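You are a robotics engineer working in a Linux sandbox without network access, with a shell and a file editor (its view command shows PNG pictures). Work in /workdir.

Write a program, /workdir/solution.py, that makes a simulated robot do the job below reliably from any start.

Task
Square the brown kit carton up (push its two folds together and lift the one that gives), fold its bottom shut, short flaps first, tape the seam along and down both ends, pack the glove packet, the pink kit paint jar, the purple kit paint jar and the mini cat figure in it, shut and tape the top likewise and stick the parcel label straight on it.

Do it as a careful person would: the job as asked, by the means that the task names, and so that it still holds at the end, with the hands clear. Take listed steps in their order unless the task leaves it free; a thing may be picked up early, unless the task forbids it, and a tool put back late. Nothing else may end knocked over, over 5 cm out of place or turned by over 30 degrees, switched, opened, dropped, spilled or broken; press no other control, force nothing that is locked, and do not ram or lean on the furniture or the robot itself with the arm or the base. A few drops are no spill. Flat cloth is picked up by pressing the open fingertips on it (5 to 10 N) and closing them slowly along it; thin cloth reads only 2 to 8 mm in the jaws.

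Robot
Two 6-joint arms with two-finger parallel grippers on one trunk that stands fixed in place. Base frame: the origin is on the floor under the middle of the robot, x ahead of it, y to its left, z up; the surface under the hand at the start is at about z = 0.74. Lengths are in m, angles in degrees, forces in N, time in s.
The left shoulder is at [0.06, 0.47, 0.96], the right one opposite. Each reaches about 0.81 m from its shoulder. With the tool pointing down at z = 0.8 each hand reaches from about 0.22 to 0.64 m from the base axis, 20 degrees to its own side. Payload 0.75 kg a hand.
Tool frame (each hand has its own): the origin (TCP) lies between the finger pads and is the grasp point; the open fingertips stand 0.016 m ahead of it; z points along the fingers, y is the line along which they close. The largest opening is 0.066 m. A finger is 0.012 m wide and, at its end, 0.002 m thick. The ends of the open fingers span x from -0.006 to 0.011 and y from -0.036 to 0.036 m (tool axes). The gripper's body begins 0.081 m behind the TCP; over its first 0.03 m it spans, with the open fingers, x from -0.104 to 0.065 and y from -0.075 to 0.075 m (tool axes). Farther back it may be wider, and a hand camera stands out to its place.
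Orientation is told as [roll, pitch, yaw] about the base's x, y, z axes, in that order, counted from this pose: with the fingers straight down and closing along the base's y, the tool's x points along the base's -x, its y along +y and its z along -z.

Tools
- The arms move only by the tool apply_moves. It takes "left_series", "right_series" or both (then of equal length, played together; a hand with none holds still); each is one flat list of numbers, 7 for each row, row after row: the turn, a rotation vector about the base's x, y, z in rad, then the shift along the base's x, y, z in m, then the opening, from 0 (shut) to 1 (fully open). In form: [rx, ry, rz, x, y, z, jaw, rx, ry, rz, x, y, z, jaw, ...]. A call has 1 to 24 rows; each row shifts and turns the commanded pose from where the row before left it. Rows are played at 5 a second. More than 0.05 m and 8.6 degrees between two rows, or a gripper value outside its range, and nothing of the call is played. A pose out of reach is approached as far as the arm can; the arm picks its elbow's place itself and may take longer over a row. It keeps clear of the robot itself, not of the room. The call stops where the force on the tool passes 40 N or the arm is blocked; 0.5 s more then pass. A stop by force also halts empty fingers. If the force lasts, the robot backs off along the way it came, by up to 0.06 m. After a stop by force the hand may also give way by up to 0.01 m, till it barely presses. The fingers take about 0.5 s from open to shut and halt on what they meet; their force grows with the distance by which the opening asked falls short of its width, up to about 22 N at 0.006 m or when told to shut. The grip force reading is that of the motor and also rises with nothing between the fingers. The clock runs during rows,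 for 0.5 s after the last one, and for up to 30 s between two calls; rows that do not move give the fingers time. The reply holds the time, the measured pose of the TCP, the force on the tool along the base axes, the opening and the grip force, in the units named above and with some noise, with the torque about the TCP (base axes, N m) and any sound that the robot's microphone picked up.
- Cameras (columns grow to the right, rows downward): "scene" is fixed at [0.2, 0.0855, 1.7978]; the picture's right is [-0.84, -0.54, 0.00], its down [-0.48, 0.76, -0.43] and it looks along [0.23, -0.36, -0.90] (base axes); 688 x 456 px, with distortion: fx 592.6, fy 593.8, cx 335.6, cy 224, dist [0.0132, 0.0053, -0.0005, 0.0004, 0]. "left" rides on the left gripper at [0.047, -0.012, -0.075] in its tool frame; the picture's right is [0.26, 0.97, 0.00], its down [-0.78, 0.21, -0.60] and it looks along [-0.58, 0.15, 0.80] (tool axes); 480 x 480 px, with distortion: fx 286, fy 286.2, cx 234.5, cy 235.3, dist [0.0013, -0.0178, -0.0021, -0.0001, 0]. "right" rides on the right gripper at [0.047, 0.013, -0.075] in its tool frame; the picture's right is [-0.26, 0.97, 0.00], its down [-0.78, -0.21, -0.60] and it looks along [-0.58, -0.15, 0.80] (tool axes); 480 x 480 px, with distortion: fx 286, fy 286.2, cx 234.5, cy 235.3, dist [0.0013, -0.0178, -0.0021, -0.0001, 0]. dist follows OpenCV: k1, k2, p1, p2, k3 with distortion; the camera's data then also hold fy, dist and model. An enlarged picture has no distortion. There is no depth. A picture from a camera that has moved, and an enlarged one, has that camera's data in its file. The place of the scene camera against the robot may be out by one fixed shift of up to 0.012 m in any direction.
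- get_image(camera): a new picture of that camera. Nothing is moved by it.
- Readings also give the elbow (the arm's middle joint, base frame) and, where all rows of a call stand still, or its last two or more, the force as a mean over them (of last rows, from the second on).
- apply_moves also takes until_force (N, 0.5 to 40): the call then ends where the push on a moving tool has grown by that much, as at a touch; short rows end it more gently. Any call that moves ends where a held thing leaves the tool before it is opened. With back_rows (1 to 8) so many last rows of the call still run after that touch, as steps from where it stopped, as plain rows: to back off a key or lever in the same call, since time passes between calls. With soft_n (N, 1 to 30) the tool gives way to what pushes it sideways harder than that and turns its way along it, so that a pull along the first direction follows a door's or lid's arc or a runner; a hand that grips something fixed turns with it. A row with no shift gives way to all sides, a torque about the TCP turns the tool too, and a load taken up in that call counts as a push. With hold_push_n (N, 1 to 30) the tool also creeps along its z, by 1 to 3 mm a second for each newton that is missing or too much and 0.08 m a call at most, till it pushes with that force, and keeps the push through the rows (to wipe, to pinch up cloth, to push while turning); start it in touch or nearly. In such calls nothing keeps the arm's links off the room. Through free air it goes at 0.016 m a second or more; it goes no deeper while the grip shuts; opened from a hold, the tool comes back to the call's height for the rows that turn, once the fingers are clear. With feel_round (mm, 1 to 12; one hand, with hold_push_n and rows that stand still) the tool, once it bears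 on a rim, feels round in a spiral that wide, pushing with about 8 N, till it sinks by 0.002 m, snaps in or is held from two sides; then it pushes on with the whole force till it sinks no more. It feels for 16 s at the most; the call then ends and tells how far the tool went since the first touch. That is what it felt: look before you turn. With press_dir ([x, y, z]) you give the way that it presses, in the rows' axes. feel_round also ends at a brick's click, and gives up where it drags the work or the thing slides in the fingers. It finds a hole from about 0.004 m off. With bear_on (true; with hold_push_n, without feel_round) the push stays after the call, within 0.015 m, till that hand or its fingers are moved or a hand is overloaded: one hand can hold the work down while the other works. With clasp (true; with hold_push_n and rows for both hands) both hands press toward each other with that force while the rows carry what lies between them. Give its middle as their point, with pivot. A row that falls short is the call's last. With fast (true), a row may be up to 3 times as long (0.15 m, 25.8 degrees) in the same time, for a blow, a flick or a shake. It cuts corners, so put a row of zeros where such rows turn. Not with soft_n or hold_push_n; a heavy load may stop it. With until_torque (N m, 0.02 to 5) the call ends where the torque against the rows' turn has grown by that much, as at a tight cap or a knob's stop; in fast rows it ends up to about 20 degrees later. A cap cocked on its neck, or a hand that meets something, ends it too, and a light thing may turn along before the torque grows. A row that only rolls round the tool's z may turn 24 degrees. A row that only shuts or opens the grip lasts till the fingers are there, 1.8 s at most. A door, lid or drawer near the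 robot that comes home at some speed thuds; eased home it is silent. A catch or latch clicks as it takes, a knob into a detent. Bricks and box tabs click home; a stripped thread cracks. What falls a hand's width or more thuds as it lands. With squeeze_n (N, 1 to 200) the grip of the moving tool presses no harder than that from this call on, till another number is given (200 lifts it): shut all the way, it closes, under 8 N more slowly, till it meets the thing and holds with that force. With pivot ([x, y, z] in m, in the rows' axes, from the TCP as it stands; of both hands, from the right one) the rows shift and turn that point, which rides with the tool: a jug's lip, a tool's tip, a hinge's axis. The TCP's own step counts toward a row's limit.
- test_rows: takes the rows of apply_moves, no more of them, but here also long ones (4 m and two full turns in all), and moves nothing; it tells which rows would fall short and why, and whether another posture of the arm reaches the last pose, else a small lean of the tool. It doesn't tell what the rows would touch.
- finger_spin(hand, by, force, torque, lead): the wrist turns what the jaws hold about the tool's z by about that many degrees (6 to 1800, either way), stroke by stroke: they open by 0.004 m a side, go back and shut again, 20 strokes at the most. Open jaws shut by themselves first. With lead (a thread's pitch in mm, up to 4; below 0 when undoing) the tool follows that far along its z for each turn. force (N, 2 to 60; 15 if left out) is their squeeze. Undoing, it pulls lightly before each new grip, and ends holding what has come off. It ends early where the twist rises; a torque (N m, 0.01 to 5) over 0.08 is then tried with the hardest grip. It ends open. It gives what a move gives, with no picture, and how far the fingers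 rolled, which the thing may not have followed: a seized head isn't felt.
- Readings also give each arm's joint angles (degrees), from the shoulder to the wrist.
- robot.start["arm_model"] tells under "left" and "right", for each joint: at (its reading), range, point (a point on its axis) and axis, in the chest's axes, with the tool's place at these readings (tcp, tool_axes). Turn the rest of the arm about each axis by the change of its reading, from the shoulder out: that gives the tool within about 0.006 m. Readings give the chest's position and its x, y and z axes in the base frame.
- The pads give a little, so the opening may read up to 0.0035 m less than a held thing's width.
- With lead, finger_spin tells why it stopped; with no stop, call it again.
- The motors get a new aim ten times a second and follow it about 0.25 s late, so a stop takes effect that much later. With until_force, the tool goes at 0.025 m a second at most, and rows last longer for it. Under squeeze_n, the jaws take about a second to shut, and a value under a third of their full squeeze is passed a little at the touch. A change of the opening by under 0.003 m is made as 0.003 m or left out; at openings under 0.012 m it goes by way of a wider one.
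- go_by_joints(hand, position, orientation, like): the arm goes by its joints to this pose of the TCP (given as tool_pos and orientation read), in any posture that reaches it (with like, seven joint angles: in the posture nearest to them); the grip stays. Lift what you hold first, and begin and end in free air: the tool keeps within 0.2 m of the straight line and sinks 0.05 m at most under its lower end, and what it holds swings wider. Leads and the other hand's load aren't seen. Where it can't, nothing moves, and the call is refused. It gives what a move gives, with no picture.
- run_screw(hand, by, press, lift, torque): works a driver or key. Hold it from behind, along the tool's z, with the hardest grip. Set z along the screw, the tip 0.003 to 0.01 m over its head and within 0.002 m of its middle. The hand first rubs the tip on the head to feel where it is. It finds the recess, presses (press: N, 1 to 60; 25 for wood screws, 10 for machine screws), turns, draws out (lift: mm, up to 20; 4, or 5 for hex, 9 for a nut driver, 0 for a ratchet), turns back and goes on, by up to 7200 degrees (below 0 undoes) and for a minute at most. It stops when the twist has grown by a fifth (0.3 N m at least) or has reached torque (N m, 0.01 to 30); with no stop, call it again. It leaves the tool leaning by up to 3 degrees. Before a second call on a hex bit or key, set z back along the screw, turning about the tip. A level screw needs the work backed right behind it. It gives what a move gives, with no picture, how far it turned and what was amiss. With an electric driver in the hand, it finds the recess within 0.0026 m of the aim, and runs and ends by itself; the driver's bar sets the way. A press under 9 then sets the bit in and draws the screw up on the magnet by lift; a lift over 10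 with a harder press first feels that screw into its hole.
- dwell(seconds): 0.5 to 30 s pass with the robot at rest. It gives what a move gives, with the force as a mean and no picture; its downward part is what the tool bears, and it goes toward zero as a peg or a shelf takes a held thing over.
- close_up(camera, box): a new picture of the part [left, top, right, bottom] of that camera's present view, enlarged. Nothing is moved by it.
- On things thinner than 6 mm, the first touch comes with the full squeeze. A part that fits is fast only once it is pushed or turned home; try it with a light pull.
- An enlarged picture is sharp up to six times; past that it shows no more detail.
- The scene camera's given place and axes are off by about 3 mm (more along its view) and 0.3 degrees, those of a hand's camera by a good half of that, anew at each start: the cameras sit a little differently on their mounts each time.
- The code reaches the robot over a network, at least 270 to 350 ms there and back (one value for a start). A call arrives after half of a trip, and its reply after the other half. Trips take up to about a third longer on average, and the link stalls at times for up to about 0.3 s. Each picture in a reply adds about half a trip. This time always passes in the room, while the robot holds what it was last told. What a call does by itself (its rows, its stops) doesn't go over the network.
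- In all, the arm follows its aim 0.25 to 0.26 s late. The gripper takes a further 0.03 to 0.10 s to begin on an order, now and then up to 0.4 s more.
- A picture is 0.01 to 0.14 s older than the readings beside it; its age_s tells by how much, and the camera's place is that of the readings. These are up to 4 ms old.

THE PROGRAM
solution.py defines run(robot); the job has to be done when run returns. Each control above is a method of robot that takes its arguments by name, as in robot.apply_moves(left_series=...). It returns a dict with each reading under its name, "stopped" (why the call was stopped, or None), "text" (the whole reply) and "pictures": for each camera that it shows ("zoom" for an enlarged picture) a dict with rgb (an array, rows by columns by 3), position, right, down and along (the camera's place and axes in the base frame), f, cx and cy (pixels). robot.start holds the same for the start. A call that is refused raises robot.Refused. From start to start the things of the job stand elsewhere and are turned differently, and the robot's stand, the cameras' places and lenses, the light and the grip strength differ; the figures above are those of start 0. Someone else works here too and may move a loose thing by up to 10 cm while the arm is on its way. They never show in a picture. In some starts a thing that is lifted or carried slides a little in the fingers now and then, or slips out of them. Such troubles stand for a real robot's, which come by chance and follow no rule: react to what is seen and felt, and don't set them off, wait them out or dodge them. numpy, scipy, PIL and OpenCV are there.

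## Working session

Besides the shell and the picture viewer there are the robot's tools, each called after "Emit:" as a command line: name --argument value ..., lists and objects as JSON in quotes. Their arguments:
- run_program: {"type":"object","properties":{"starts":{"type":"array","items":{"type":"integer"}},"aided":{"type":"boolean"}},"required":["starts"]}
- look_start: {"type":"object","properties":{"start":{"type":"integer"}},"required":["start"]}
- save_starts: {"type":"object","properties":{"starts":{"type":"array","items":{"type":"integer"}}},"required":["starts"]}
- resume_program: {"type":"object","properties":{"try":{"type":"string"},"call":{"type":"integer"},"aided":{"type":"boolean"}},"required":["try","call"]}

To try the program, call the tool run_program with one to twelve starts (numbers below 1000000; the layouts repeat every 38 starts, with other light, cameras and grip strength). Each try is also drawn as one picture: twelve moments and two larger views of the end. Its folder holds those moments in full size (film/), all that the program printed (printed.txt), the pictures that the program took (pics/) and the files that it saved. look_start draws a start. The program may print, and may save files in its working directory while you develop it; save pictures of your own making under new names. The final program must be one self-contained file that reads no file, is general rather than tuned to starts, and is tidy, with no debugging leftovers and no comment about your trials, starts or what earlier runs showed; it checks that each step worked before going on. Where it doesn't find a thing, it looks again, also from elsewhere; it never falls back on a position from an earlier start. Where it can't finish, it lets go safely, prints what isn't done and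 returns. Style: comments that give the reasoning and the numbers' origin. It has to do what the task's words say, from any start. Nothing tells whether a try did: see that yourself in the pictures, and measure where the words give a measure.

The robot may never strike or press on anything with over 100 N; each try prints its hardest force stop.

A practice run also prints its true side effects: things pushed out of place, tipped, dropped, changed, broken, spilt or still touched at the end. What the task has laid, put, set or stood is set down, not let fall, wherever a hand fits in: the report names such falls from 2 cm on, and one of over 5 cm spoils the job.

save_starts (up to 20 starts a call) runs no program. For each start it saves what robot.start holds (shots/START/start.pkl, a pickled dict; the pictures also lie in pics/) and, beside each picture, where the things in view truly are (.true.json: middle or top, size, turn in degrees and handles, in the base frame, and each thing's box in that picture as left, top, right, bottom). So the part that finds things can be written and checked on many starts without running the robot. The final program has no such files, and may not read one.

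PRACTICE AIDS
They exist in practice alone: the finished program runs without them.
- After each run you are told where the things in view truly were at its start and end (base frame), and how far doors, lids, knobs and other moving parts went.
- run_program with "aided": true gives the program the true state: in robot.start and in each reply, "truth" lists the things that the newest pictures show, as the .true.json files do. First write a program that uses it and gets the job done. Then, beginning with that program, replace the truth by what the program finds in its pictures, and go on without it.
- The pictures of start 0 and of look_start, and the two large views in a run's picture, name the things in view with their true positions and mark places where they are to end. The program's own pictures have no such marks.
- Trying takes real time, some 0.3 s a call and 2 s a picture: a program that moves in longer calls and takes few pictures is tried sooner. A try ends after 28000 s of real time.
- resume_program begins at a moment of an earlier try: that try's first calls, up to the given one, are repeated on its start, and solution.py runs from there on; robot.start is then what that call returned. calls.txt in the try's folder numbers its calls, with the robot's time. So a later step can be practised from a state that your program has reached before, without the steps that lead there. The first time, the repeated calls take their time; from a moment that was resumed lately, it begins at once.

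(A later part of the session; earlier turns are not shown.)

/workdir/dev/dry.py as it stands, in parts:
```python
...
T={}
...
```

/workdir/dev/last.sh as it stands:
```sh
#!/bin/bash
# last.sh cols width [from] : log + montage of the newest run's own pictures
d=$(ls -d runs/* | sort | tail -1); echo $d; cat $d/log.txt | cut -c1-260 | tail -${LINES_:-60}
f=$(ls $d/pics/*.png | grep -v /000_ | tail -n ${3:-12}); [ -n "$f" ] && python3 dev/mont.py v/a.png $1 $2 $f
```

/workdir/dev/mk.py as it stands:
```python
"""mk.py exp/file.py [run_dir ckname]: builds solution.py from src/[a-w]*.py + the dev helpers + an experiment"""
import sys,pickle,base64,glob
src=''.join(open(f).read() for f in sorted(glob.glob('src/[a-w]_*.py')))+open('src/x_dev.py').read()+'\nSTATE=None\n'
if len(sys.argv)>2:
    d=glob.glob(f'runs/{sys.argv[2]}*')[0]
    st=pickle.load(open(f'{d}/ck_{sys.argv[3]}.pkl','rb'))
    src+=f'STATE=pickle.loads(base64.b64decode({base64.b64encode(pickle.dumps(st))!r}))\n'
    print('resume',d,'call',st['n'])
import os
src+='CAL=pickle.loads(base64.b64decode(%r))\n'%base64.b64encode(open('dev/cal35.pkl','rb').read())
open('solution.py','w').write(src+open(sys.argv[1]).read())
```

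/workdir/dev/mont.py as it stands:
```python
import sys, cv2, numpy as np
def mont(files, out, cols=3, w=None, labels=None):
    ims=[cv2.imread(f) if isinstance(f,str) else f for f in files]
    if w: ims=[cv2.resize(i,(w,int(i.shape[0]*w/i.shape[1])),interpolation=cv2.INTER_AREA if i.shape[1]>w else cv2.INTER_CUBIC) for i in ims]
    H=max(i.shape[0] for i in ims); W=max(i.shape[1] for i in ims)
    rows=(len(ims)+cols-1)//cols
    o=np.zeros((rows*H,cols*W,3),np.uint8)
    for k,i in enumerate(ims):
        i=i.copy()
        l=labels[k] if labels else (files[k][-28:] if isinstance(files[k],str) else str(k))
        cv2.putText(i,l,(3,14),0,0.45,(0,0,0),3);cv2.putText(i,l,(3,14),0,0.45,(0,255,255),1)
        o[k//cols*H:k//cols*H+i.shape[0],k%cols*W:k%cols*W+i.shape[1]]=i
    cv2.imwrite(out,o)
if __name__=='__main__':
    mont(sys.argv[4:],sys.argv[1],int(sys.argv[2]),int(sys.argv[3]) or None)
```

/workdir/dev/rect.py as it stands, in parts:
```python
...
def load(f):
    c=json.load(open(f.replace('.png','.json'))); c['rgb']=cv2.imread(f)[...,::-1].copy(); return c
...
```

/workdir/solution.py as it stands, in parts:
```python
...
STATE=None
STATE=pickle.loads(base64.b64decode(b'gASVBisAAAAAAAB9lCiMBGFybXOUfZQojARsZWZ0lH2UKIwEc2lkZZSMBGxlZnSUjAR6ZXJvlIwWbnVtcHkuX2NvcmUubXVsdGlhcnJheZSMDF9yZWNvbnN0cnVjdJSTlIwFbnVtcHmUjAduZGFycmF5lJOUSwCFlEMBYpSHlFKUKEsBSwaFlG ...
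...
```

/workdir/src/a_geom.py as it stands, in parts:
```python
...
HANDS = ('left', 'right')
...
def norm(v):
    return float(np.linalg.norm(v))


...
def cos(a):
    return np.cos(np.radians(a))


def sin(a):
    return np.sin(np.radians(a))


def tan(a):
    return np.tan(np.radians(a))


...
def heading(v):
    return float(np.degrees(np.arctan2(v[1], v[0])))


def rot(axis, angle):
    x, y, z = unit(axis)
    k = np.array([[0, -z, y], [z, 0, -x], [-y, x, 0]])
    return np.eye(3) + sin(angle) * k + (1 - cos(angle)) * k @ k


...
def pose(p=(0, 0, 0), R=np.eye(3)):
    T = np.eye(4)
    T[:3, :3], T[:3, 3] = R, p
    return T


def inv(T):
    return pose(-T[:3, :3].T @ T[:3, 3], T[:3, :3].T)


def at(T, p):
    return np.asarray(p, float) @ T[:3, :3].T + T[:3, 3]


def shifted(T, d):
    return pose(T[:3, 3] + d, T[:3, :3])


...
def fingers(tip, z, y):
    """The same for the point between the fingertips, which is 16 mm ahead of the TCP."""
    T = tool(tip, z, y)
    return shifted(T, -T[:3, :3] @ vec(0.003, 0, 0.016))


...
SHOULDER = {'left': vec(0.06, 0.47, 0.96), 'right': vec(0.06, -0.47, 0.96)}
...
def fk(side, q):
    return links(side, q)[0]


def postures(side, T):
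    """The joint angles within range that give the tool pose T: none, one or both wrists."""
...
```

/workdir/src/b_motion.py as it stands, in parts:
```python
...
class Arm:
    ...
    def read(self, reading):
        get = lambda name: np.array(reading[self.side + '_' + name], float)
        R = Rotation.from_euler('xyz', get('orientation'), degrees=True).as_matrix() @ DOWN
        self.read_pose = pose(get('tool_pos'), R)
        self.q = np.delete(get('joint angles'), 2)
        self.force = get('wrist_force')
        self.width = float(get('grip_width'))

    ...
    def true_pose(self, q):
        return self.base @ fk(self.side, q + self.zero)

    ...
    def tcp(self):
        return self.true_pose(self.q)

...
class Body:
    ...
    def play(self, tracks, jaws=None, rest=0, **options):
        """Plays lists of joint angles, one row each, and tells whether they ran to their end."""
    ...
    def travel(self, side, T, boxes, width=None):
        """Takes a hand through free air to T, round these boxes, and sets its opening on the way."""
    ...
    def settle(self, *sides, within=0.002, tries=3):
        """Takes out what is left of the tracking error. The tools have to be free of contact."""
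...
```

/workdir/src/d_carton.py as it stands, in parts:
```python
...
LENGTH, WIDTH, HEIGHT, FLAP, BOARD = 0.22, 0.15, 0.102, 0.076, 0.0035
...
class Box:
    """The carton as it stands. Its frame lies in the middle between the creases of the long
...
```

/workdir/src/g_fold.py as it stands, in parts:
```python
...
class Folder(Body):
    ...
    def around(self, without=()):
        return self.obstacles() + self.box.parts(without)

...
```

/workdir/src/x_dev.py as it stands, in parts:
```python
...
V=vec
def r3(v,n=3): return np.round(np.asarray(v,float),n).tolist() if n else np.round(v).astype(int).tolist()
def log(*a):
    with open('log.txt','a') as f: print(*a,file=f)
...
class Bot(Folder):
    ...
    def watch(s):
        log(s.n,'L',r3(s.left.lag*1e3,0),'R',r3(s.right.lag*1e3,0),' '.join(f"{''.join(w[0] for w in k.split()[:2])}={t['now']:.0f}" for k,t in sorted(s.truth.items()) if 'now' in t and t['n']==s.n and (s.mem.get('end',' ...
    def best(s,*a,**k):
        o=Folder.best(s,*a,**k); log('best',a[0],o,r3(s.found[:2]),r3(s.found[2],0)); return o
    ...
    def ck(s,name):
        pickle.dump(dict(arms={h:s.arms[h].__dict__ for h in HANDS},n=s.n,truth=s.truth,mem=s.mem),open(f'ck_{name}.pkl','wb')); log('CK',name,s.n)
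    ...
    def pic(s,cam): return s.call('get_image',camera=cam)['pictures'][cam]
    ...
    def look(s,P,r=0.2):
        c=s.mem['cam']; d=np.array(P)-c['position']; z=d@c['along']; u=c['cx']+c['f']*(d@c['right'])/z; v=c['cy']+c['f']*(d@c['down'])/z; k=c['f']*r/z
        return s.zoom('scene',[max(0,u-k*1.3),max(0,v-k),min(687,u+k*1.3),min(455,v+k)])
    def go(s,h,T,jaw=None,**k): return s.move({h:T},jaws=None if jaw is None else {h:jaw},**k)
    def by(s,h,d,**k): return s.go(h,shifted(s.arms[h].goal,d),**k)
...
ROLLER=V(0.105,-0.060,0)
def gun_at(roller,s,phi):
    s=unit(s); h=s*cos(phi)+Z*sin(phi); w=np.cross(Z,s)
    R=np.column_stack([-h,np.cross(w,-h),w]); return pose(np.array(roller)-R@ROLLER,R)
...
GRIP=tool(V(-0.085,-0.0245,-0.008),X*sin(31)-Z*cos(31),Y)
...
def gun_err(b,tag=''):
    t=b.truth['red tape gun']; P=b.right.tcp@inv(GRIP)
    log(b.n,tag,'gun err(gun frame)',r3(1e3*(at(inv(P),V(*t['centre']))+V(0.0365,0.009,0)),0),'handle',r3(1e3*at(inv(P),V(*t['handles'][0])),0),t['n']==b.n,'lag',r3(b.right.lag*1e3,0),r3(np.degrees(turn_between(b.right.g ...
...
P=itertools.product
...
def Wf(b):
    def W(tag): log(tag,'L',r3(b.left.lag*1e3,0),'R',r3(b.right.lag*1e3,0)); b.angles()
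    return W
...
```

```bash
cd /workdir
cat > exp/e30.py <<'EOF'
def run(robot):
    b=Bot(robot,STATE); C=V(0.39,-0.1,0.9); W=Wf(b)
    K=pose(V(0.4,-0.098,0.917),rot(Z,153)); R=K[:3,:3]
    b.box=Box(K); b.box.flaps.update(near=90,far=95,left=90,right=90)
    def GP(x,z,al): return gun_at(at(K,(x,0,z)),R@X,al)@GRIP
    xw=0.11+BOARD+0.012; zt=BOARD+0.012
    def roller(): return at(b.right.tcp@inv(GRIP),ROLLER)
    ex=[np.zeros(3)]
    def roll(steps,speed=0.05):
        for x,z,al,n,press in steps:
            n=R@V(cos(n),0,sin(n)); want=at(K,(x,0,z))
            ok=b.go('right',shifted(GP(x,z,al),ex[0]-press*n),speed=speed)
            s=want-roller()
            if press>0: s=s-n*(n@s)
            ex[0]=ex[0]+0.8*s; ex[0]*=min(1,0.02/max(norm(ex[0]),1e-9))
            log(b.n,'want',r3([x*1e3,z*1e3,al],0),'roller',r3(1e3*at(inv(K),roller()),0),'ex',r3(R.T@ex[0]*1e3,0),'L',r3(R.T@b.left.lag*1e3,0),ok)
    E=at(K,(-0.11,0,0))
    roll([(-xw-0.015,-0.06,112,180,0),(-xw-0.008,-0.06,112,180,0),(-xw,-0.06,112,180,0.007),(-xw,-0.04,112,180,0.007),(-xw,-0.02,112,180,0.007),(-xw,-0.002,112,180,0.005)])
    b.pic('right'); b.look(E,0.12)
    roll([(-xw,0.008,110,180,0.002),(-xw+0.005,zt+0.004,108,90,0),(-0.105,zt,105,90,0.004),(-0.08,zt,100,90,0.007),(-0.05,zt,100,90,0.007),(-0.02,zt,100,90,0.007)])
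    b.watch(); gun_err(b); b.pic('left'); b.look(E,0.15); b.ck('half')
    G=b.right.tcp@inv(GRIP)
    b.by('left',0.05*Z); b.watch(); b.pic('left'); b.look(C,0.2)
    def L(x,lean,aside,turn,off=0): return fingers(at(K,(x,-0.058,BOARD+off)),-R@(Z-Y*tan(lean)+X*tan(aside)),R@rot(Z,turn)@X)
    path=[GP(0.0,zt,95),GP(0.06,zt,65),GP(xw,0,40),GP(xw,-0.05,35),GP(xw,-0.05,55)]
    o=b.best('left',lambda *o:[L(*o,0.03),L(*o)],P((0.0,0.03,-0.03),(30,40,50),(-20,0,20),range(0,360,45)),b.around(HANDS),0,beside=path)
    b.travel('left',L(*o,0.03),b.around(),0); b.settle('left'); b.go('left',L(*o,-0.015),speed=0.05); b.watch(); b.look(C,0.2); b.ck('side')
    roll([(0.02,zt,88,90,0.007),(0.05,zt,72,90,0.007),(0.08,zt,56,90,0.007),(0.108,zt,45,90,0.006),(xw-0.003,zt-0.003,42,45,0.002),(xw,0,38,0,0.003),(xw,-0.025,35,0,0.006),(xw,-0.05,35,0,0.006)])
    b.watch(); b.pic('right'); b.look(at(K,(0.11,0,0)),0.15); b.ck('down')
    roll([(xw,-0.05,a,0,0.004) for a in (42,48,54,60)])
    b.pic('right'); b.look(at(K,(0.11,0,0)),0.15)
    roll([(xw+0.04,-0.04,55,0,0)]);b.pic('right'); b.look(at(K,(0.11,0,0)),0.15); b.watch(); b.ck('cut')
EOF
python3 dev/mk.py exp/e30.py 056 start && python3 dev/dry.py 35 && grep best /tmp/dry/log.txt
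```

```text
resume runs/056_start35 call 268Traceback (most recent call last):
  File "/workdir/dev/dry.py", line 40, in <module>
    r=Robot(); G['run'](r); print('dry ok',r.n,'calls',r.rows,'rows',r.bad,'bad')
               ~~~~~~~~^^^
  File "solution.py", line 866, in run
    roll([(0.02,zt,88,90,0.007),(0.05,zt,72,90,0.007),(0.08,zt,56,90,0.007),(0.108,zt,45,90,0.006),(xw-0.003,zt-0.003,42,45,0.002),(xw,0,38,0,0.003),(xw,-0.025,35,0,0.006),(xw,-0.05,35,0,0.006)])
    ~~~~^^^^^^^^^^^^^^^^^^^^^^^^^^^^^^^^^^^^^^^^^^^^^^^^^^^^^^^^^^^^^^^^^^^^^^^^^^^^^^^^^^^^^^^^^^^^^^^^^^^^^^^^^^^^^^^^^^^^^^^^^^^^^^^^^^^^^^^^^^^^^^^^^^^^^^^^^^^^^^^^^^^^^^^^^^^^^^^^^^^^^^^^^^^
  File "solution.py", line 850, in roll
    ok=b.go('right',shifted(GP(x,z,al),ex[0]-press*n),speed=speed)
  File "solution.py", line 751, in go
    def go(s,h,T,jaw=None,**k): return s.move({h:T},jaws=None if jaw is None else {h:jaw},**k)
                                       ~~~~~~^^^^^^^^^^^^^^^^^^^^^^^^^^^^^^^^^^^^^^^^^^^^^^^^^
  File "solution.py", line 401, in move
    raise Trouble(f'the {side} hand cannot reach {np.round(T[:3, 3], 2)}')
Trouble: the right hand cannot reach [ 0.34 -0.06  1.11]
```

```bash
cd /workdir && cat dev/lib.py; cat > /tmp/t1.py <<'EOF'
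import sys; sys.path.insert(0,'dev')
from lib import *
xw=0.11+BOARD+0.012; zt=BOARD+0.012
for pos,hd in (((0.4,-0.098),153),((0.4,-0.12),160),((0.4,-0.14),150),((0.42,-0.14),165)):
    K=pose(V(*pos,0.917),rot(Z,hd)); R=K[:3,:3]
    print(pos,hd)
    for x,z,al in ((-xw,-0.06,112),(-xw,0,112),(-0.08,zt,100),(-0.02,zt,100),(0.02,zt,88),(0.02,zt,100),(0.05,zt,72),(0.05,zt,90),(0.08,zt,56),(0.08,zt,80),(0.108,zt,45),(0.108,zt,60),(xw,0,38),(xw,-0.05,35),(xw,-0.05,55)):
        T=gun_at(at(K,(x,0,z)),R@X,al)@GRIP
        w=T[:3,3]-0.2*T[:3,2]-SHOULDER['right']
        print('  ',r3([x,z]),al,r3(T[:3,3],2),round(norm(w),3),[r3(q,0) for q in postures('right',T)])
EOF
python3 /tmp/t1.py
```

```text
import glob as _g
for _f in sorted(_g.glob('/workdir/src/[a-x]_*.py')): exec(compile(open(_f).read(),_f,'exec'))
np.set_printoptions(precision=3,suppress=True,linewidth=170)
(0.4, -0.098) 153
   [-0.126, -0.06] 112 [0.61, -0.2, 1.02] 0.538 [[12, 35, 66, 63, 62, 118], [12, 35, 66, -117, -62, -62]]
   [-0.126, 0.0] 112 [0.61, -0.2, 1.08] 0.559 [[12, 33, 57, 59, 67, 128], [12, 33, 57, -121, -67, -52]]
   [-0.08, 0.016] 100 [0.54, -0.16, 1.11] 0.509 [[20, 16, 77, 54, 54, 122], [20, 16, 77, -126, -54, -58]]
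   [-0.02, 0.016] 100 [0.48, -0.13, 1.11] 0.476 [[26, 8, 88, 53, 47, 124], [26, 8, 88, -127, -47, -56]]
   [0.02, 0.016] 88 [0.41, -0.09, 1.12] 0.441 [[40, -1, 98, 38, 32, 133], [40, -1, 98, -142, -32, -47]]
   [0.02, 0.016] 100 [0.45, -0.11, 1.11] 0.457 [[31, 4, 93, 52, 42, 127], [31, 4, 93, -128, -42, -53]]
   [0.05, 0.016] 72 [0.34, -0.06, 1.12] 0.416 [[58, -6, 104, -13, 22, 175], [58, -6, 104, 167, -22, -5]]
   [0.05, 0.016] 90 [0.39, -0.08, 1.12] 0.434 [[43, -3, 100, 36, 31, 137], [43, -3, 100, -144, -31, -43]]
   [0.08, 0.016] 56 [0.26, -0.02, 1.11] 0.407 [[77, -4, 107, -63, 33, -144], [77, -4, 107, 117, -33, 36]]
   [0.08, 0.016] 80 [0.33, -0.06, 1.13] 0.42 [[56, -6, 103, 2, 23, 166]]
   [0.108, 0.016] 45 [0.21, 0.01, 1.09] 0.413 [[89, 2, 105, -77, 46, -135], [89, 2, 105, 103, -46, 45]]
   [0.108, 0.016] 60 [0.25, -0.01, 1.11] 0.414 [[79, -4, 105, -59, 34, -144], [79, -4, 105, 121, -34, 36]]
   [0.126, 0.0] 38 [0.18, 0.02, 1.06] 0.414 [[95, 9, 105, -84, 53, -130], [95, 9, 105, 96, -53, 50]]
   [0.126, -0.05] 35 [0.17, 0.03, 1.01] 0.399 [[96, 15, 109, -92, 55, -119], [96, 15, 109, 88, -55, 61]]
   [0.126, -0.05] 55 [0.22, 0.0, 1.04] 0.386 [[85, 3, 112, -82, 37, -120], [85, 3, 112, 98, -37, 60]]
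(0.4, -0.12) 160
   [-0.126, -0.06] 112 [0.62, -0.19, 1.02] 0.568 [[11, 43, 52, 61, 72, 120], [11, 43, 52, -119, -72, -60]]
   [-0.126, 0.0] 112 [0.62, -0.19, 1.08] 0.587 [[11, 43, 40, 59, 78, 131], [11, 43, 40, -121, -78, -49]]
   [-0.08, 0.016] 100 [0.54, -0.16, 1.11] 0.527 [[18, 21, 70, 56, 63, 118], [18, 21, 70, -124, -63, -62]]
   [-0.02, 0.016] 100 [0.49, -0.14, 1.11] 0.488 [[23, 11, 84, 56, 56, 117], [23, 11, 84, -124, -56, -63]]
   [0.02, 0.016] 88 [0.41, -0.12, 1.12] 0.439 [[34, -2, 99, 49, 41, 117], [34, -2, 99, -131, -41, -63]]
   [0.02, 0.016] 100 [0.45, -0.13, 1.11] 0.464 [[27, 6, 91, 56, 52, 118], [27, 6, 91, -124, -52, -62]]
   [0.05, 0.016] 72 [0.33, -0.09, 1.12] 0.396 [[52, -11, 110, 18, 22, 139], [52, -11, 110, -162, -22, -41]]
   [0.05, 0.016] 90 [0.39, -0.11, 1.12] 0.429 [[37, -4, 101, 48, 39, 120], [37, -4, 101, -132, -39, -60]]
   [0.08, 0.016] 56 [0.26, -0.06, 1.11] 0.367 [[73, -13, 117, -57, 23, -154], [73, -13, 117, 123, -23, 26]]
   [0.08, 0.016] 80 [0.33, -0.09, 1.13] 0.402 [[50, -11, 108, 28, 27, 135], [50, -11, 108, -152, -27, -45]]
   [0.108, 0.016] 45 [0.2, -0.04, 1.09] 0.36 [[88, -9, 118, -80, 38, -134], [88, -9, 118, 100, -38, 46]]
   [0.108, 0.016] 60 [0.24, -0.05, 1.11] 0.373 [[75, -13, 115, -51, 25, -156], [75, -13, 115, 129, -25, 24]]
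   [0.126, 0.0] 38 [0.16, -0.03, 1.06] 0.353 [[96, -3, 120, -89, 47, -126], [96, -3, 120, 91, -47, 54]]
   [0.126, -0.05] 35 [0.16, -0.02, 1.01] 0.334 [[97, 5, 124, -100, 51, -112], [97, 5, 124, 80, -51, 68]]
   [0.126, -0.05] 55 [0.21, -0.04, 1.04] 0.334 [[83, -7, 124, -87, 29, -117], [83, -7, 124, 93, -29, 63]]
(0.4, -0.14) 150
   [-0.126, -0.06] 112 [0.6, -0.25, 1.02] 0.517 [[6, 30, 74, 65, 63, 113], [6, 30, 74, -115, -63, -67]]
   [-0.126, 0.0] 112 [0.6, -0.25, 1.08] 0.538 [[6, 28, 66, 61, 67, 123], [6, 28, 66, -119, -67, -57]]
   [-0.08, 0.016] 100 [0.53, -0.21, 1.11] 0.487 [[15, 11, 84, 56, 54, 119], [15, 11, 84, -124, -54, -61]]
   [-0.02, 0.016] 100 [0.48, -0.18, 1.11] 0.454 [[21, 3, 94, 55, 48, 121], [21, 3, 94, -125, -48, -59]]
   [0.02, 0.016] 88 [0.41, -0.14, 1.12] 0.418 [[35, -7, 104, 40, 32, 130], [35, -7, 104, -140, -32, -50]]
   [0.02, 0.016] 100 [0.45, -0.16, 1.11] 0.434 [[26, -1, 100, 54, 43, 123], [26, -1, 100, -126, -43, -57]]
   [0.05, 0.016] 72 [0.34, -0.1, 1.12] 0.393 [[56, -12, 110, 166, -22, -4]]
   [0.05, 0.016] 90 [0.39, -0.13, 1.12] 0.411 [[39, -8, 106, 38, 31, 135], [39, -8, 106, -142, -31, -45]]
   [0.08, 0.016] 56 [0.27, -0.05, 1.11] 0.385 [[76, -9, 112, -65, 35, -141], [76, -9, 112, 115, -35, 39]]
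   [0.08, 0.016] 80 [0.34, -0.09, 1.13] 0.397 [[53, -12, 109, 1, 23, 167]]
   [0.108, 0.016] 45 [0.22, -0.02, 1.09] 0.391 [[89, -2, 111, -78, 48, -133], [89, -2, 111, 102, -48, 47]]
   [0.108, 0.016] 60 [0.25, -0.05, 1.11] 0.392 [[78, -9, 111, -61, 36, -141], [78, -9, 111, 119, -36, 39]]
   [0.126, 0.0] 38 [0.18, -0.01, 1.06] 0.394 [[95, 5, 110, -84, 56, -128], [95, 5, 110, 96, -56, 52]]
   [0.126, -0.05] 35 [0.18, -0.0, 1.01] 0.378 [[96, 12, 114, -91, 58, -117], [96, 12, 114, 89, -58, 63]]
   [0.126, -0.05] 55 [0.23, -0.03, 1.04] 0.363 [[85, -1, 118, -82, 39, -117], [85, -1, 118, 98, -39, 63]]
(0.42, -0.14) 165
   [-0.126, -0.06] 112 [0.64, -0.19, 1.02] 0.606 []
   [-0.126, 0.0] 112 [0.64, -0.19, 1.08] 0.624 []
   [-0.08, 0.016] 100 [0.56, -0.17, 1.11] 0.557 [[15, 28, 58, 56, 71, 118], [15, 28, 58, -124, -71, -62]]
   [-0.02, 0.016] 100 [0.51, -0.16, 1.11] 0.512 [[19, 17, 76, 57, 65, 114], [19, 17, 76, -123, -65, -66]]
   [0.02, 0.016] 88 [0.43, -0.13, 1.12] 0.452 [[28, 1, 95, 54, 50, 108], [28, 1, 95, -126, -50, -72]]
   [0.02, 0.016] 100 [0.47, -0.14, 1.11] 0.484 [[22, 10, 85, 58, 60, 113], [22, 10, 85, -122, -60, -67]]
   [0.05, 0.016] 72 [0.35, -0.11, 1.12] 0.393 [[43, -12, 110, 41, 29, 111], [43, -12, 110, -139, -29, -69]]
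   [0.05, 0.016] 90 [0.41, -0.13, 1.12] 0.44 [[30, -1, 98, 54, 48, 110], [30, -1, 98, -126, -48, -70]]
   [0.08, 0.016] 56 [0.27, -0.09, 1.11] 0.346 [[64, -19, 122, -30, 14, 174], [64, -19, 122, 150, -14, -6]]
   [0.08, 0.016] 80 [0.35, -0.11, 1.13] 0.401 [[41, -11, 108, 45, 35, 114], [41, -11, 108, -135, -35, -66]]
   [0.108, 0.016] 45 [0.21, -0.08, 1.09] 0.323 [[81, -18, 127, -81, 28, -138], [81, -18, 127, 99, -28, 42]]
   [0.108, 0.016] 60 [0.26, -0.09, 1.11] 0.35 [[66, -19, 121, -25, 17, 174], [66, -19, 121, 155, -17, -6]]
   [0.126, 0.0] 38 [0.18, -0.07, 1.06] 0.307 [[91, -12, 130, -95, 39, -124], [91, -12, 130, 85, -39, 56]]
   [0.126, -0.05] 35 [0.17, -0.06, 1.01] 0.282 [[93, -4, 136, -109, 45, -107], [93, -4, 136, 71, -45, 73]]
   [0.126, -0.05] 55 [0.22, -0.08, 1.04] 0.3 [[75, -15, 132, -94, 18, -117], [75, -15, 132, 86, -18, 63]]
```

```bash
cd /workdir && cat > /tmp/t1.py <<'EOF'
import sys; sys.path.insert(0,'dev')
from lib import *
import pickle
st=pickle.load(open('shots/35/start.pkl','rb')); print([j['range'] for j in st['arm_model']['right']['joints']] if 'joints' in st['arm_model']['right'] else st['arm_model']['right'])
xw=0.11+BOARD+0.012; zt=BOARD+0.012
for pos,hd,z in (((0.4,-0.098),153,0.917),((0.4,-0.098),153,0.848),((0.4,-0.13),160,0.917)):
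  for xs,a0,a1 in ((0,100,45),(0.03,100,45)):
    K=pose(V(*pos,z),rot(Z,hd)); R=K[:3,:3]; s=R@X
    GP=lambda x,z,al: gun_at(at(K,(x,0,z)),s,al)@GRIP
    A=[q for q in postures('right',GP(xs,zt,a0)) if q[4]>0][0]; B=[q for q in postures('right',GP(xs,zt,a1)) if q[4]<0][0]
    print(pos,hd,z,xs,r3(A,0),r3(B,0)); Pt=at(K,(xs,0,zt))
    for sh in np.linspace(0,1,9):
        g=A+(B-A)*sh
        def full(v): q=g.copy(); q[[0,1,2,5]]=v; return q
        def f(v):
            G=fk('right',full(v))@inv(GRIP); return np.r_[at(G,ROLLER)-Pt,0.1*G[:3,2]@s]
        q=full(least_squares(f,g[[0,1,2,5]]).x); G=fk('right',q)@inv(GRIP)
        print('   ',r3(q,0),'alpha',round(heading([-G[:3,0]@s,-G[2,0]])),'tilt',round(np.degrees(np.arcsin(G[2,2]))))
EOF
python3 /tmp/t1.py
```

```text
{'at': [60.39, 16.35, 0.0, 63.64, -0.04, 100.56, 60.34], 'range': [[-175.0, 175.0], [-104.0, 70.0], [0.0, 0.0], [2.0, 178.0], [-175.0, 175.0], [-105.0, 126.0], [-175.0, 175.0]], 'point': [[0.06, -0.47, -0.0481], [0.06, -0.47, 0.0], [0.06, -0.47, 0.0], [0.13, -0.3469, 0.2711], [0.2273, -0.1756, 0.3059], [0.2759, -0.09, 0.3233], [0.2755, -0.0909, 0.2185]], 'axis': [[0.0, 0.0, 1.0], [-0.8694, 0.4941, 0.0], [0.0, 0.0, 0.0], [-0.8694, 0.4941, 0.0], [0.4865, 0.8562, 0.1739], [-0.8694, 0.4942, -0.0007], [-0.0041, -0.0087, -1.0]], 'slides': [False, False, False, False, False, False, False], 'tcp': [0.2752, -0.0918, 0.1235], 'tool_axes': [[-1.0, 0.0001, 0.0033], [0.0001, 1.0, -0.0087], [-0.0033, -0.0087, -1.0]]}
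(0.4, -0.098) 153 0.917 0 [29, 6, 91, 53, 44, 125] [71, -3, 112, 100, -30, 42]
    [29, 6, 91, 53, 44, 125] alpha 100 tilt 0
    [31, -1, 101, 59, 35, 114] alpha 93 tilt -5
    [35, -7, 110, 65, 26, 103] alpha 86 tilt -9
    [40, -11, 116, 70, 17, 93] alpha 79 tilt -11
    [46, -13, 119, 76, 7, 84] alpha 72 tilt -12
    [53, -14, 121, 82, -2, 74] alpha 66 tilt -12
    [59, -12, 120, 88, -11, 65] alpha 60 tilt -10
    [65, -9, 118, 94, -20, 54] alpha 53 tilt -6
    [71, -3, 112, 100, -30, 42] alpha 45 tilt 0
(0.4, -0.098) 153 0.917 0.03 [32, 3, 95, 52, 41, 128] [77, -2, 111, 100, -34, 43]
    [32, 3, 95, 52, 41, 128] alpha 100 tilt 0
    [35, -4, 105, 58, 31, 116] alpha 93 tilt -5
    [40, -9, 112, 64, 22, 106] alpha 86 tilt -9
    [45, -13, 118, 70, 13, 96] alpha 80 tilt -12
    [51, -15, 121, 76, 3, 86] alpha 73 tilt -13
    [58, -15, 122, 82, -6, 77] alpha 67 tilt -12
    [64, -13, 121, 88, -16, 67] alpha 61 tilt -10
    [71, -9, 117, 94, -25, 56] alpha 54 tilt -6
    [77, -2, 111, 100, -34, 43] alpha 45 tilt 0
(0.4, -0.098) 153 0.848 0 [29, 9, 100, 65, 38, 109] [71, 2, 120, 76, -30, 69]
    [29, 9, 100, 65, 38, 109] alpha 100 tilt 0
    [33, 4, 107, 67, 29, 102] alpha 92 tilt -2
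    [38, 0, 112, 68, 21, 97] alpha 85 tilt -3
    [43, -3, 115, 69, 12, 92] alpha 78 tilt -4
    [49, -4, 118, 71, 4, 88] alpha 72 tilt -4
    [54, -4, 120, 72, -5, 83] alpha 66 tilt -4
    [60, -3, 121, 73, -13, 79] alpha 59 tilt -3
    [66, -1, 121, 75, -22, 74] alpha 53 tilt -2
    [71, 2, 120, 76, -30, 69] alpha 45 tilt 0
(0.4, -0.098) 153 0.848 0.03 [32, 6, 104, 66, 34, 110] [77, 3, 119, 81, -34, 67]
    [32, 6, 104, 66, 34, 110] alpha 100 tilt 0
    [37, 1, 110, 68, 26, 103] alpha 92 tilt -2
    [42, -2, 115, 69, 17, 98] alpha 85 tilt -4
    [48, -5, 118, 71, 9, 93] alpha 79 tilt -4
    [53, -6, 120, 73, 0, 88] alpha 73 tilt -5
    [59, -5, 122, 75, -9, 83] alpha 67 tilt -5
    [65, -4, 122, 77, -17, 78] alpha 60 tilt -4
    [71, -1, 121, 79, -26, 73] alpha 53 tilt -2
    [77, 3, 119, 81, -34, 67] alpha 45 tilt 0
(0.4, -0.13) 160 0.917 0 [23, 8, 89, 57, 55, 116] [66, -13, 123, 99, -17, 38]
    [23, 8, 89, 57, 55, 116] alpha 100 tilt 0
    [26, -1, 101, 62, 46, 104] alpha 91 tilt -5
    [29, -8, 110, 67, 37, 93] alpha 83 tilt -8
    [34, -14, 118, 73, 28, 84] alpha 75 tilt -10
    [40, -17, 122, 78, 19, 75] alpha 69 tilt -10
    [46, -19, 125, 83, 10, 66] alpha 63 tilt -10
    [52, -19, 126, 88, 1, 57] alpha 57 tilt -8
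    [59, -17, 125, 94, -8, 48] alpha 51 tilt -5
    [66, -13, 123, 99, -17, 38] alpha 45 tilt 0
(0.4, -0.13) 160 0.917 0.03 [26, 4, 94, 57, 51, 117] [72, -13, 123, 98, -23, 41]
    [26, 4, 94, 57, 51, 117] alpha 100 tilt 0
    [29, -5, 105, 62, 42, 105] alpha 91 tilt -5
    [33, -12, 114, 67, 33, 95] alpha 83 tilt -8
    [39, -17, 121, 73, 23, 86] alpha 76 tilt -10
    [45, -20, 125, 78, 14, 77] alpha 69 tilt -11
    [51, -21, 128, 83, 5, 69] alpha 63 tilt -11
    [58, -20, 128, 88, -5, 60] alpha 58 tilt -9
    [65, -18, 126, 93, -14, 51] alpha 52 tilt -5
    [72, -13, 123, 98, -23, 41] alpha 45 tilt 0
```

```bash
cd /workdir && python3 - <<'EOF'
s=open('exp/e30.py').read()
s=s.replace("""    roll([(0.02,zt,88,90,0.007),(0.05,zt,72,90,0.007),(0.08,zt,56,90,0.007),(0.108,zt,45,90,0.006),(xw-0.003,zt-0.003,42,45,0.002),(xw,0,38,0,0.003),(xw,-0.025,35,0,0.006),(xw,-0.05,35,0,0.006)])
""","""    a=b.right; b.go('right',GP(-0.02,zt+0.012,100),speed=0.05); A=a.aim; B=[q-a.zero for q in postures('right',inv(a.base)@GP(-0.02,zt+0.012,45)) if q[4]<0][0]; Pt=at(K,(-0.02,0,zt+0.012)); track=[]
    for sh in np.linspace(0,1,17)[1:]:
        g=A+(B-A)*sh
        def full(v): q=g.copy(); q[[0,1,2,5]]=v; return q
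        def f(v):
            G=a.true_pose(full(v))@inv(GRIP); return np.r_[at(G,ROLLER)-Pt,0.1*G[:3,2]@R@X]
        track.append(full(least_squares(f,g[[0,1,2,5]]).x))
    for i in range(0,16,4):
        b.play({'right':track[i:i+4]}); log('rock',r3(1e3*at(inv(K),roller()),0),r3(a.q,0),r3(a.aim,0))
    ex[0]=np.zeros(3); b.look(C,0.2)
    roll([(-0.02,zt+0.006,45,90,0),(-0.02,zt,45,90,0.006),(0.02,zt,45,90,0.007),(0.05,zt,45,90,0.007),(0.08,zt,45,90,0.007),(0.108,zt,42,90,0.006),(xw-0.003,zt-0.003,40,45,0.002),(xw,0,38,0,0.003),(xw,-0.025,35,0,0.006),(xw,-0.05,35,0,0.006)])
""")
open('exp/e30.py','w').write(s)
s=open('src/b_motion.py').read()
open('src/b_motion.py','w').write(s)
s=open('exp/e30.py').read()
s=s.replace("path=[GP(0.0,zt,95),GP(0.06,zt,65),GP(xw,0,40),GP(xw,-0.05,35),GP(xw,-0.05,55)]","path=[GP(-0.02,zt,95),GP(0.0,zt,45),GP(0.06,zt,45),GP(xw,0,40),GP(xw,-0.05,35),GP(xw,-0.05,55)]")
open('exp/e30.py','w').write(s)
EOF
python3 dev/mk.py exp/e30.py 056 start && python3 dev/dry.py 35 && grep best /tmp/dry/log.txt
```

```text
resume runs/056_start35 call 268
call 26 right BAD [0.368, -0.109, 1.134] from [44, -12, 116, 74, 11, 79] to [47, -13, 117, 77, 7, 74]
call 26 right BAD [0.36, -0.102, 1.133] from [47, -13, 117, 77, 7, 74] to [50, -13, 118, 81, 2, 69]
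call 26 right BAD [0.352, -0.094, 1.132] from [50, -13, 118, 81, 2, 69] to [53, -12, 118, 84, -2, 63]
call 26 right BAD [0.345, -0.085, 1.13] from [53, -12, 118, 84, -2, 63] to [56, -12, 117, 87, -7, 58]
dry ok 50 calls 114 rows 4 bad
best left (0.0, 30, 20, 0) [0.009, 0.045] [47, 36, 61, 27, 55, 104]
```

Emit:
resume_program --try "runs/056_start35" --call 268 --aided true

```text
start 35: the program ran to its end; ended at 604 s after 49 calls; force stops 0; side effects: kit carton back bottom is still touched; pk gun is still touched; picture: runs/058_start35/film.png
truly, at the start (base frame, m): brown kit carton middle [0.474, -0.105, 0.742], turned -90.0 degrees; glove packet middle [0.44, 0.348, 0.753], turned 91.0 degrees; brown kit carton inside top [0.429, -0.105, 0.818], turned -90.0 degrees; kit paint jar middle [0.566, 0.042, 0.765], turned 7.0 degrees; kit paint jar middle [0.497, 0.235, 0.765], turned 35.0 degrees; mini cat figure middle [0.352, 0.304, 0.778], turned -99.0 degrees; parcel label middle [0.594, 0.195, 0.815], turned -90.0 degrees; brown kit carton left bottom flap middle [0.389, -0.07, 0.748], turned to 0.0 degrees (shut 90.0, open 0.0); brown kit carton front bottom flap middle [0.385, -0.105, 0.742], turned to 0.0 degrees (shut 90.0, open 0.0); label feeder middle [0.62, 0.195, 0.777], turned -90.0 degrees; brown kit carton back bottom flap middle [0.385, -0.255, 0.751], turned to 0.0 degrees (shut 90.0, open 0.0); brown kit carton left wall middle [0.474, -0.07, 0.748], turned to 2.0 degrees (shut 90.0, open 0.0); brown kit carton back wall middle [0.474, -0.255, 0.751], turned to 178.0 degrees (shut 90.0, open 0.0); brown kit carton left top flap middle [0.559, -0.07, 0.748], turned to 0.0 degrees (shut 90.0, open 0.0)
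truly, at the end (base frame, m): brown kit carton middle [0.363, -0.165, 0.866], turned -27.0 degrees; glove packet middle [0.44, 0.348, 0.753], turned 91.0 degrees; brown kit carton inside top [0.398, -0.097, 0.911], turned -27.0 degrees; kit paint jar middle [0.577, 0.111, 0.765], turned 39.0 degrees; mini cat figure middle [0.352, 0.304, 0.778], turned -99.0 degrees; parcel label middle [0.594, 0.195, 0.815], turned -90.0 degrees; brown kit carton back bottom flap middle [0.421, -0.066, 0.917], turned to 89.7 degrees (shut 90.0, open 0.0); brown kit carton back wall middle [0.439, -0.032, 0.866], turned to 92.6 degrees (shut 90.0, open 0.0); red tape gun middle [0.22, -0.008, 1.024], turned -25.0 degrees; brown kit carton left bottom flap middle [0.335, -0.066, 0.913], turned to 89.7 degrees (shut 90.0, open 0.0); brown kit carton right bottom flap middle [0.467, -0.131, 0.909], turned to 96.8 degrees (shut 90.0, open 0.0); brown kit carton front bottom flap middle [0.38, -0.131, 0.917], turned to 90.0 degrees (shut 90.0, open 0.0); brown kit carton left wall middle [0.302, -0.047, 0.866], turned to 87.4 degrees (shut 90.0, open 0.0); brown kit carton right wall middle [0.5, -0.15, 0.866], turned to 87.4 degrees (shut 90.0, open 0.0); brown kit carton left top flap middle [0.302, -0.047, 0.782], turned to 1.2 degrees (shut 90.0, open 0.0); brown kit carton right top flap middle [0.501, -0.151, 0.782], turned to -0.9 degrees (shut 90.0, open 0.0)
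truly, parts that move: brown kit carton left bottom flap turns from 90 (shut) to 0 (open) degrees: 0 at the start, 0 to 92.6 on the way, 89.7 at the end; brown kit carton front bottom flap turns from 90 (shut) to 0 (open) degrees: 0 at the start, 0 to 90.4 on the way, 90 at the end; brown kit carton back bottom flap turns from 90 (shut) to 0 (open) degrees: 0 at the start, 0 to 90.6 on the way, 89.7 at the end; brown kit carton left wall turns from 90 (shut) to 0 (open) degrees: 2 at the start, 2 to 88.7 on the way, 87.4 at the end; brown kit carton back wall turns from 90 (shut) to 0 (open) degrees: 178 at the start, 91.3 to 178 on the way, 92.6 at the end; brown kit carton left top flap turns from 90 (shut) to 0 (open) degrees: 0 at the start, 0 to 1.2 on the way, 1.2 at the end; brown kit carton right bottom flap turns from 90 (shut) to 0 (open) degrees: 96.8 at the start, 96.8 to 96.8 on the way, 96.8 at the end; brown kit carton right wall turns from 90 (shut) to 0 (open) degrees: 88.7 at the start, 87.4 to 88.7 on the way, 87.4 at the end
```

```bash
cd /workdir && dev/last.sh 4 420 12
```

```text
runs/058_start35
269 want [-140, -60, 112] roller [-140, -1, -67] ex [-1, 0, 6] L [-5, 2, 18] True
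270 want [-134, -60, 112] roller [-135, -1, -62] ex [0, 1, 7] L [-5, 2, 18] True
271 want [-126, -60, 112] roller [-122, 2, -60] ex [0, 0, 7] L [-5, 2, 18] True
272 want [-126, -40, 112] roller [-123, 0, -41] ex [0, 0, 8] L [-5, 2, 18] True
273 want [-126, -20, 112] roller [-122, 1, -21] ex [0, -1, 9] L [-5, 3, 18] True
274 want [-126, -2, 112] roller [-123, -1, 0] ex [0, -1, 8] L [-5, 3, 18] True
277 want [-126, 8, 110] roller [-124, -2, 9] ex [0, 1, 7] L [-5, 3, 18] True
278 want [-120, 20, 108] roller [-120, -1, 20] ex [0, 2, 7] L [-5, 3, 18] True
279 want [-105, 16, 105] roller [-109, 2, 15] ex [3, 1, 7] L [-5, 3, 18] True
280 apply_moves !! None ['heard: rip']
280 want [-80, 16, 100] roller [-75, -3, 16] ex [-1, 3, 7] L [-5, 3, 18] True
281 want [-50, 16, 100] roller [-50, -1, 15] ex [-1, 4, 7] L [-5, 3, 18] True
282 want [-20, 16, 100] roller [-20, 0, 16] ex [-1, 4, 7] L [-5, 3, 18] True
282 L [3, -5, 18] R [4, 1, -1] bb=91 fb=90 lb=93 lw=88 rb=97
282  gun err(gun frame) [1, 3, 0] handle [-129, -23, 5] True lag [4, 1, -1] [1, 1, -1] w 0.0218
CK half 284
285 L [3, 2, -7] R [3, 1, 1] bb=89 fb=90 lb=90 lw=88 rb=97
best left (0.0, 30, 20, 0) [0.009, 0.045] [47, 36, 61, 27, 55, 104]
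289 L [1, -5, 16] R [2, 0, 2] bb=89 fb=89 lb=90 lw=87 rb=97
CK side 290
rock [-18, -4, 27] [33, -4, 105, 62, 30, 100] [33, -5, 106, 61, 30, 99]
rock [-16, -4, 27] [44, -12, 116, 74, 12, 79] [44, -12, 117, 74, 11, 78]
rock [-17, -6, 29] [56, -11, 118, 87, -7, 59] [57, -12, 118, 87, -7, 57]
rock [-17, -3, 25] [68, -3, 110, 100, -26, 35] [69, -3, 110, 100, -26, 33]
297 want [-20, 22, 45] roller [-16, -4, 22] ex [-3, 3, -1] L [-3, 4, 16] True
298 apply_moves !! None ['heard: snap, rip']
298 want [-20, 16, 45] roller [-22, -3, 14] ex [-2, 6, -1] L [-3, 4, 16] True
299 apply_moves !! None ['heard: rip']
299 want [20, 16, 45] roller [20, 1, 12] ex [-1, 5, -1] L [-3, 4, 17] True
300 apply_moves !! None ['heard: rip']
300 want [50, 16, 45] roller [49, 1, 12] ex [-1, 5, -1] L [-3, 4, 16] True
301 apply_moves !! None ['heard: rip']
301 want [80, 16, 45] roller [81, 1, 12] ex [-2, 4, -1] L [-3, 4, 16] True
302 apply_moves !! None ['heard: rip']
302 want [108, 16, 42] roller [107, -1, 12] ex [-2, 4, -1] L [-3, 4, 16] True
303 want [122, 12, 40] roller [128, 2, 6] ex [-6, 3, 4] L [-3, 4, 16] True
304 want [126, 0, 38] roller [127, 2, -3] ex [-6, 2, 6] L [-3, 4, 16] True
305 want [126, -25, 35] roller [125, -1, -27] ex [-6, 3, 8] L [-3, 4, 16] True
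306 want [126, -50, 35] roller [123, 0, -49] ex [-6, 3, 7] L [-3, 4, 16] True
306 L [1, -5, 16] R [-3, 3, -1] bb=90 fb=90 lb=90 lw=87 rb=97
CK down 308
309 want [126, -50, 42] roller [124, 1, -54] ex [-6, 2, 10] L [-3, 4, 16] True
310 want [126, -50, 48] roller [125, 1, -49] ex [-6, 1, 9] L [-4, 3, 16] True
311 want [126, -50, 54] roller [126, -1, -49] ex [-6, 2, 8] L [-4, 3, 16] True
312 want [126, -50, 60] roller [128, -2, -45] ex [-6, 3, 5] L [-4, 3, 16] True
315 want [166, -40, 55] roller [168, -1, -38] ex [-9, 4, 3] L [-4, 3, 16] True
317 L [2, -4, 16] R [-1, 4, 0] bb=90 fb=90 lb=90 lw=87 rb=97
CK cut 317
```

View /workdir/v/a.png

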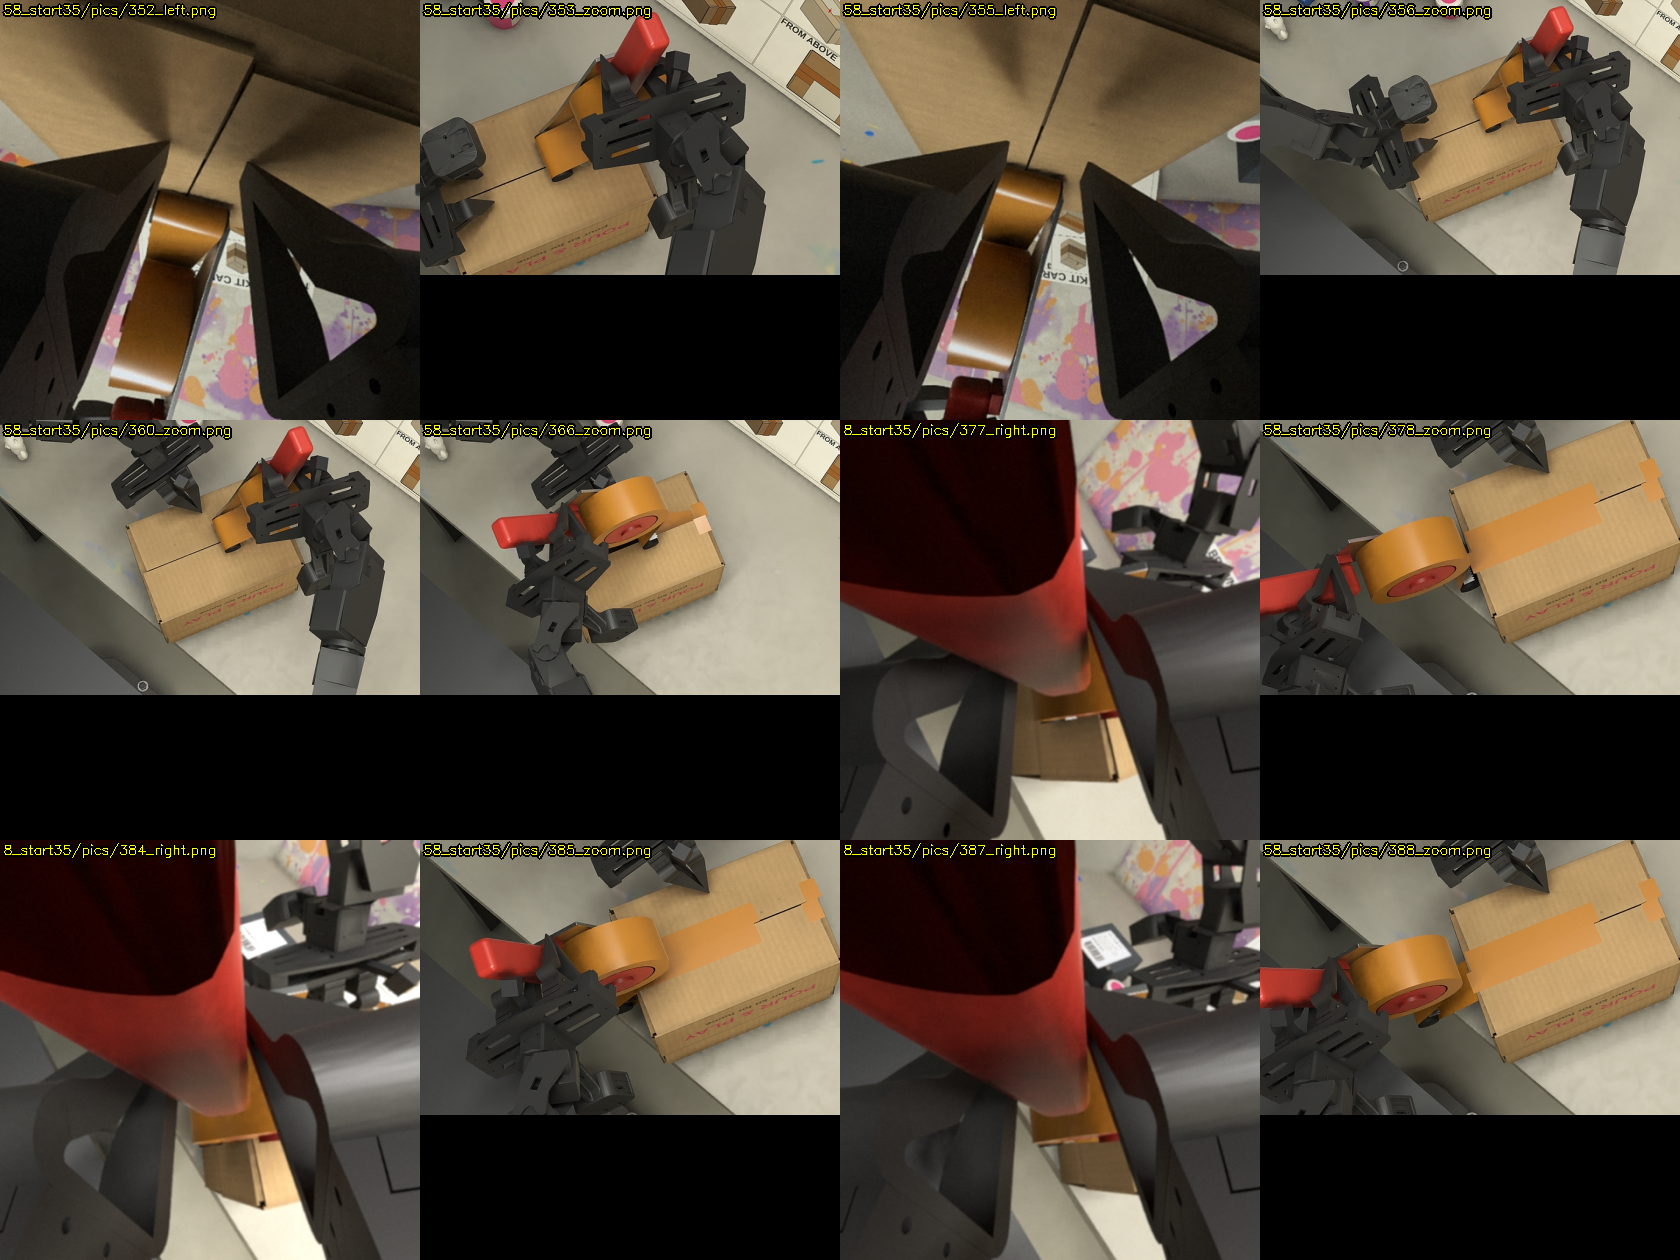

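```bash
cd /workdir && ls runs/058_start35/pics | tr '\n' ' ' && python3 - <<'EOF'
import cv2,numpy as np
d='runs/058_start35/pics/'
ims=[]
for n,(x0,y0,x1,y1) in (('366_zoom',(0.35,0.1,0.85,0.6)),('378_zoom',(0.5,0,1,0.5)),('388_zoom',(0.2,0.25,0.7,0.75)),('385_zoom',(0.25,0.25,0.75,0.75))):
    im=cv2.imread(d+n+'.png'); h,w=im.shape[:2]; ims.append(cv2.resize(im[int(y0*h):int(y1*h),int(x0*w):int(x1*w)],(720,480),interpolation=cv2.INTER_CUBIC))
cv2.imwrite('v/a.png',np.vstack([np.hstack(ims[:2]),np.hstack(ims[2:])]))
EOF
```

```text
344_right.json 344_right.png 345_zoom.json 345_zoom.png 352_left.json 352_left.png 353_zoom.json 353_zoom.png 355_left.json 355_left.png 356_zoom.json 356_zoom.png 360_zoom.json 360_zoom.png 366_zoom.json 366_zoom.png 377_right.json 377_right.png 378_zoom.json 378_zoom.png 384_right.json 384_right.png 385_zoom.json 385_zoom.png 387_right.json 387_right.png 388_zoom.json 388_zoom.png 
```

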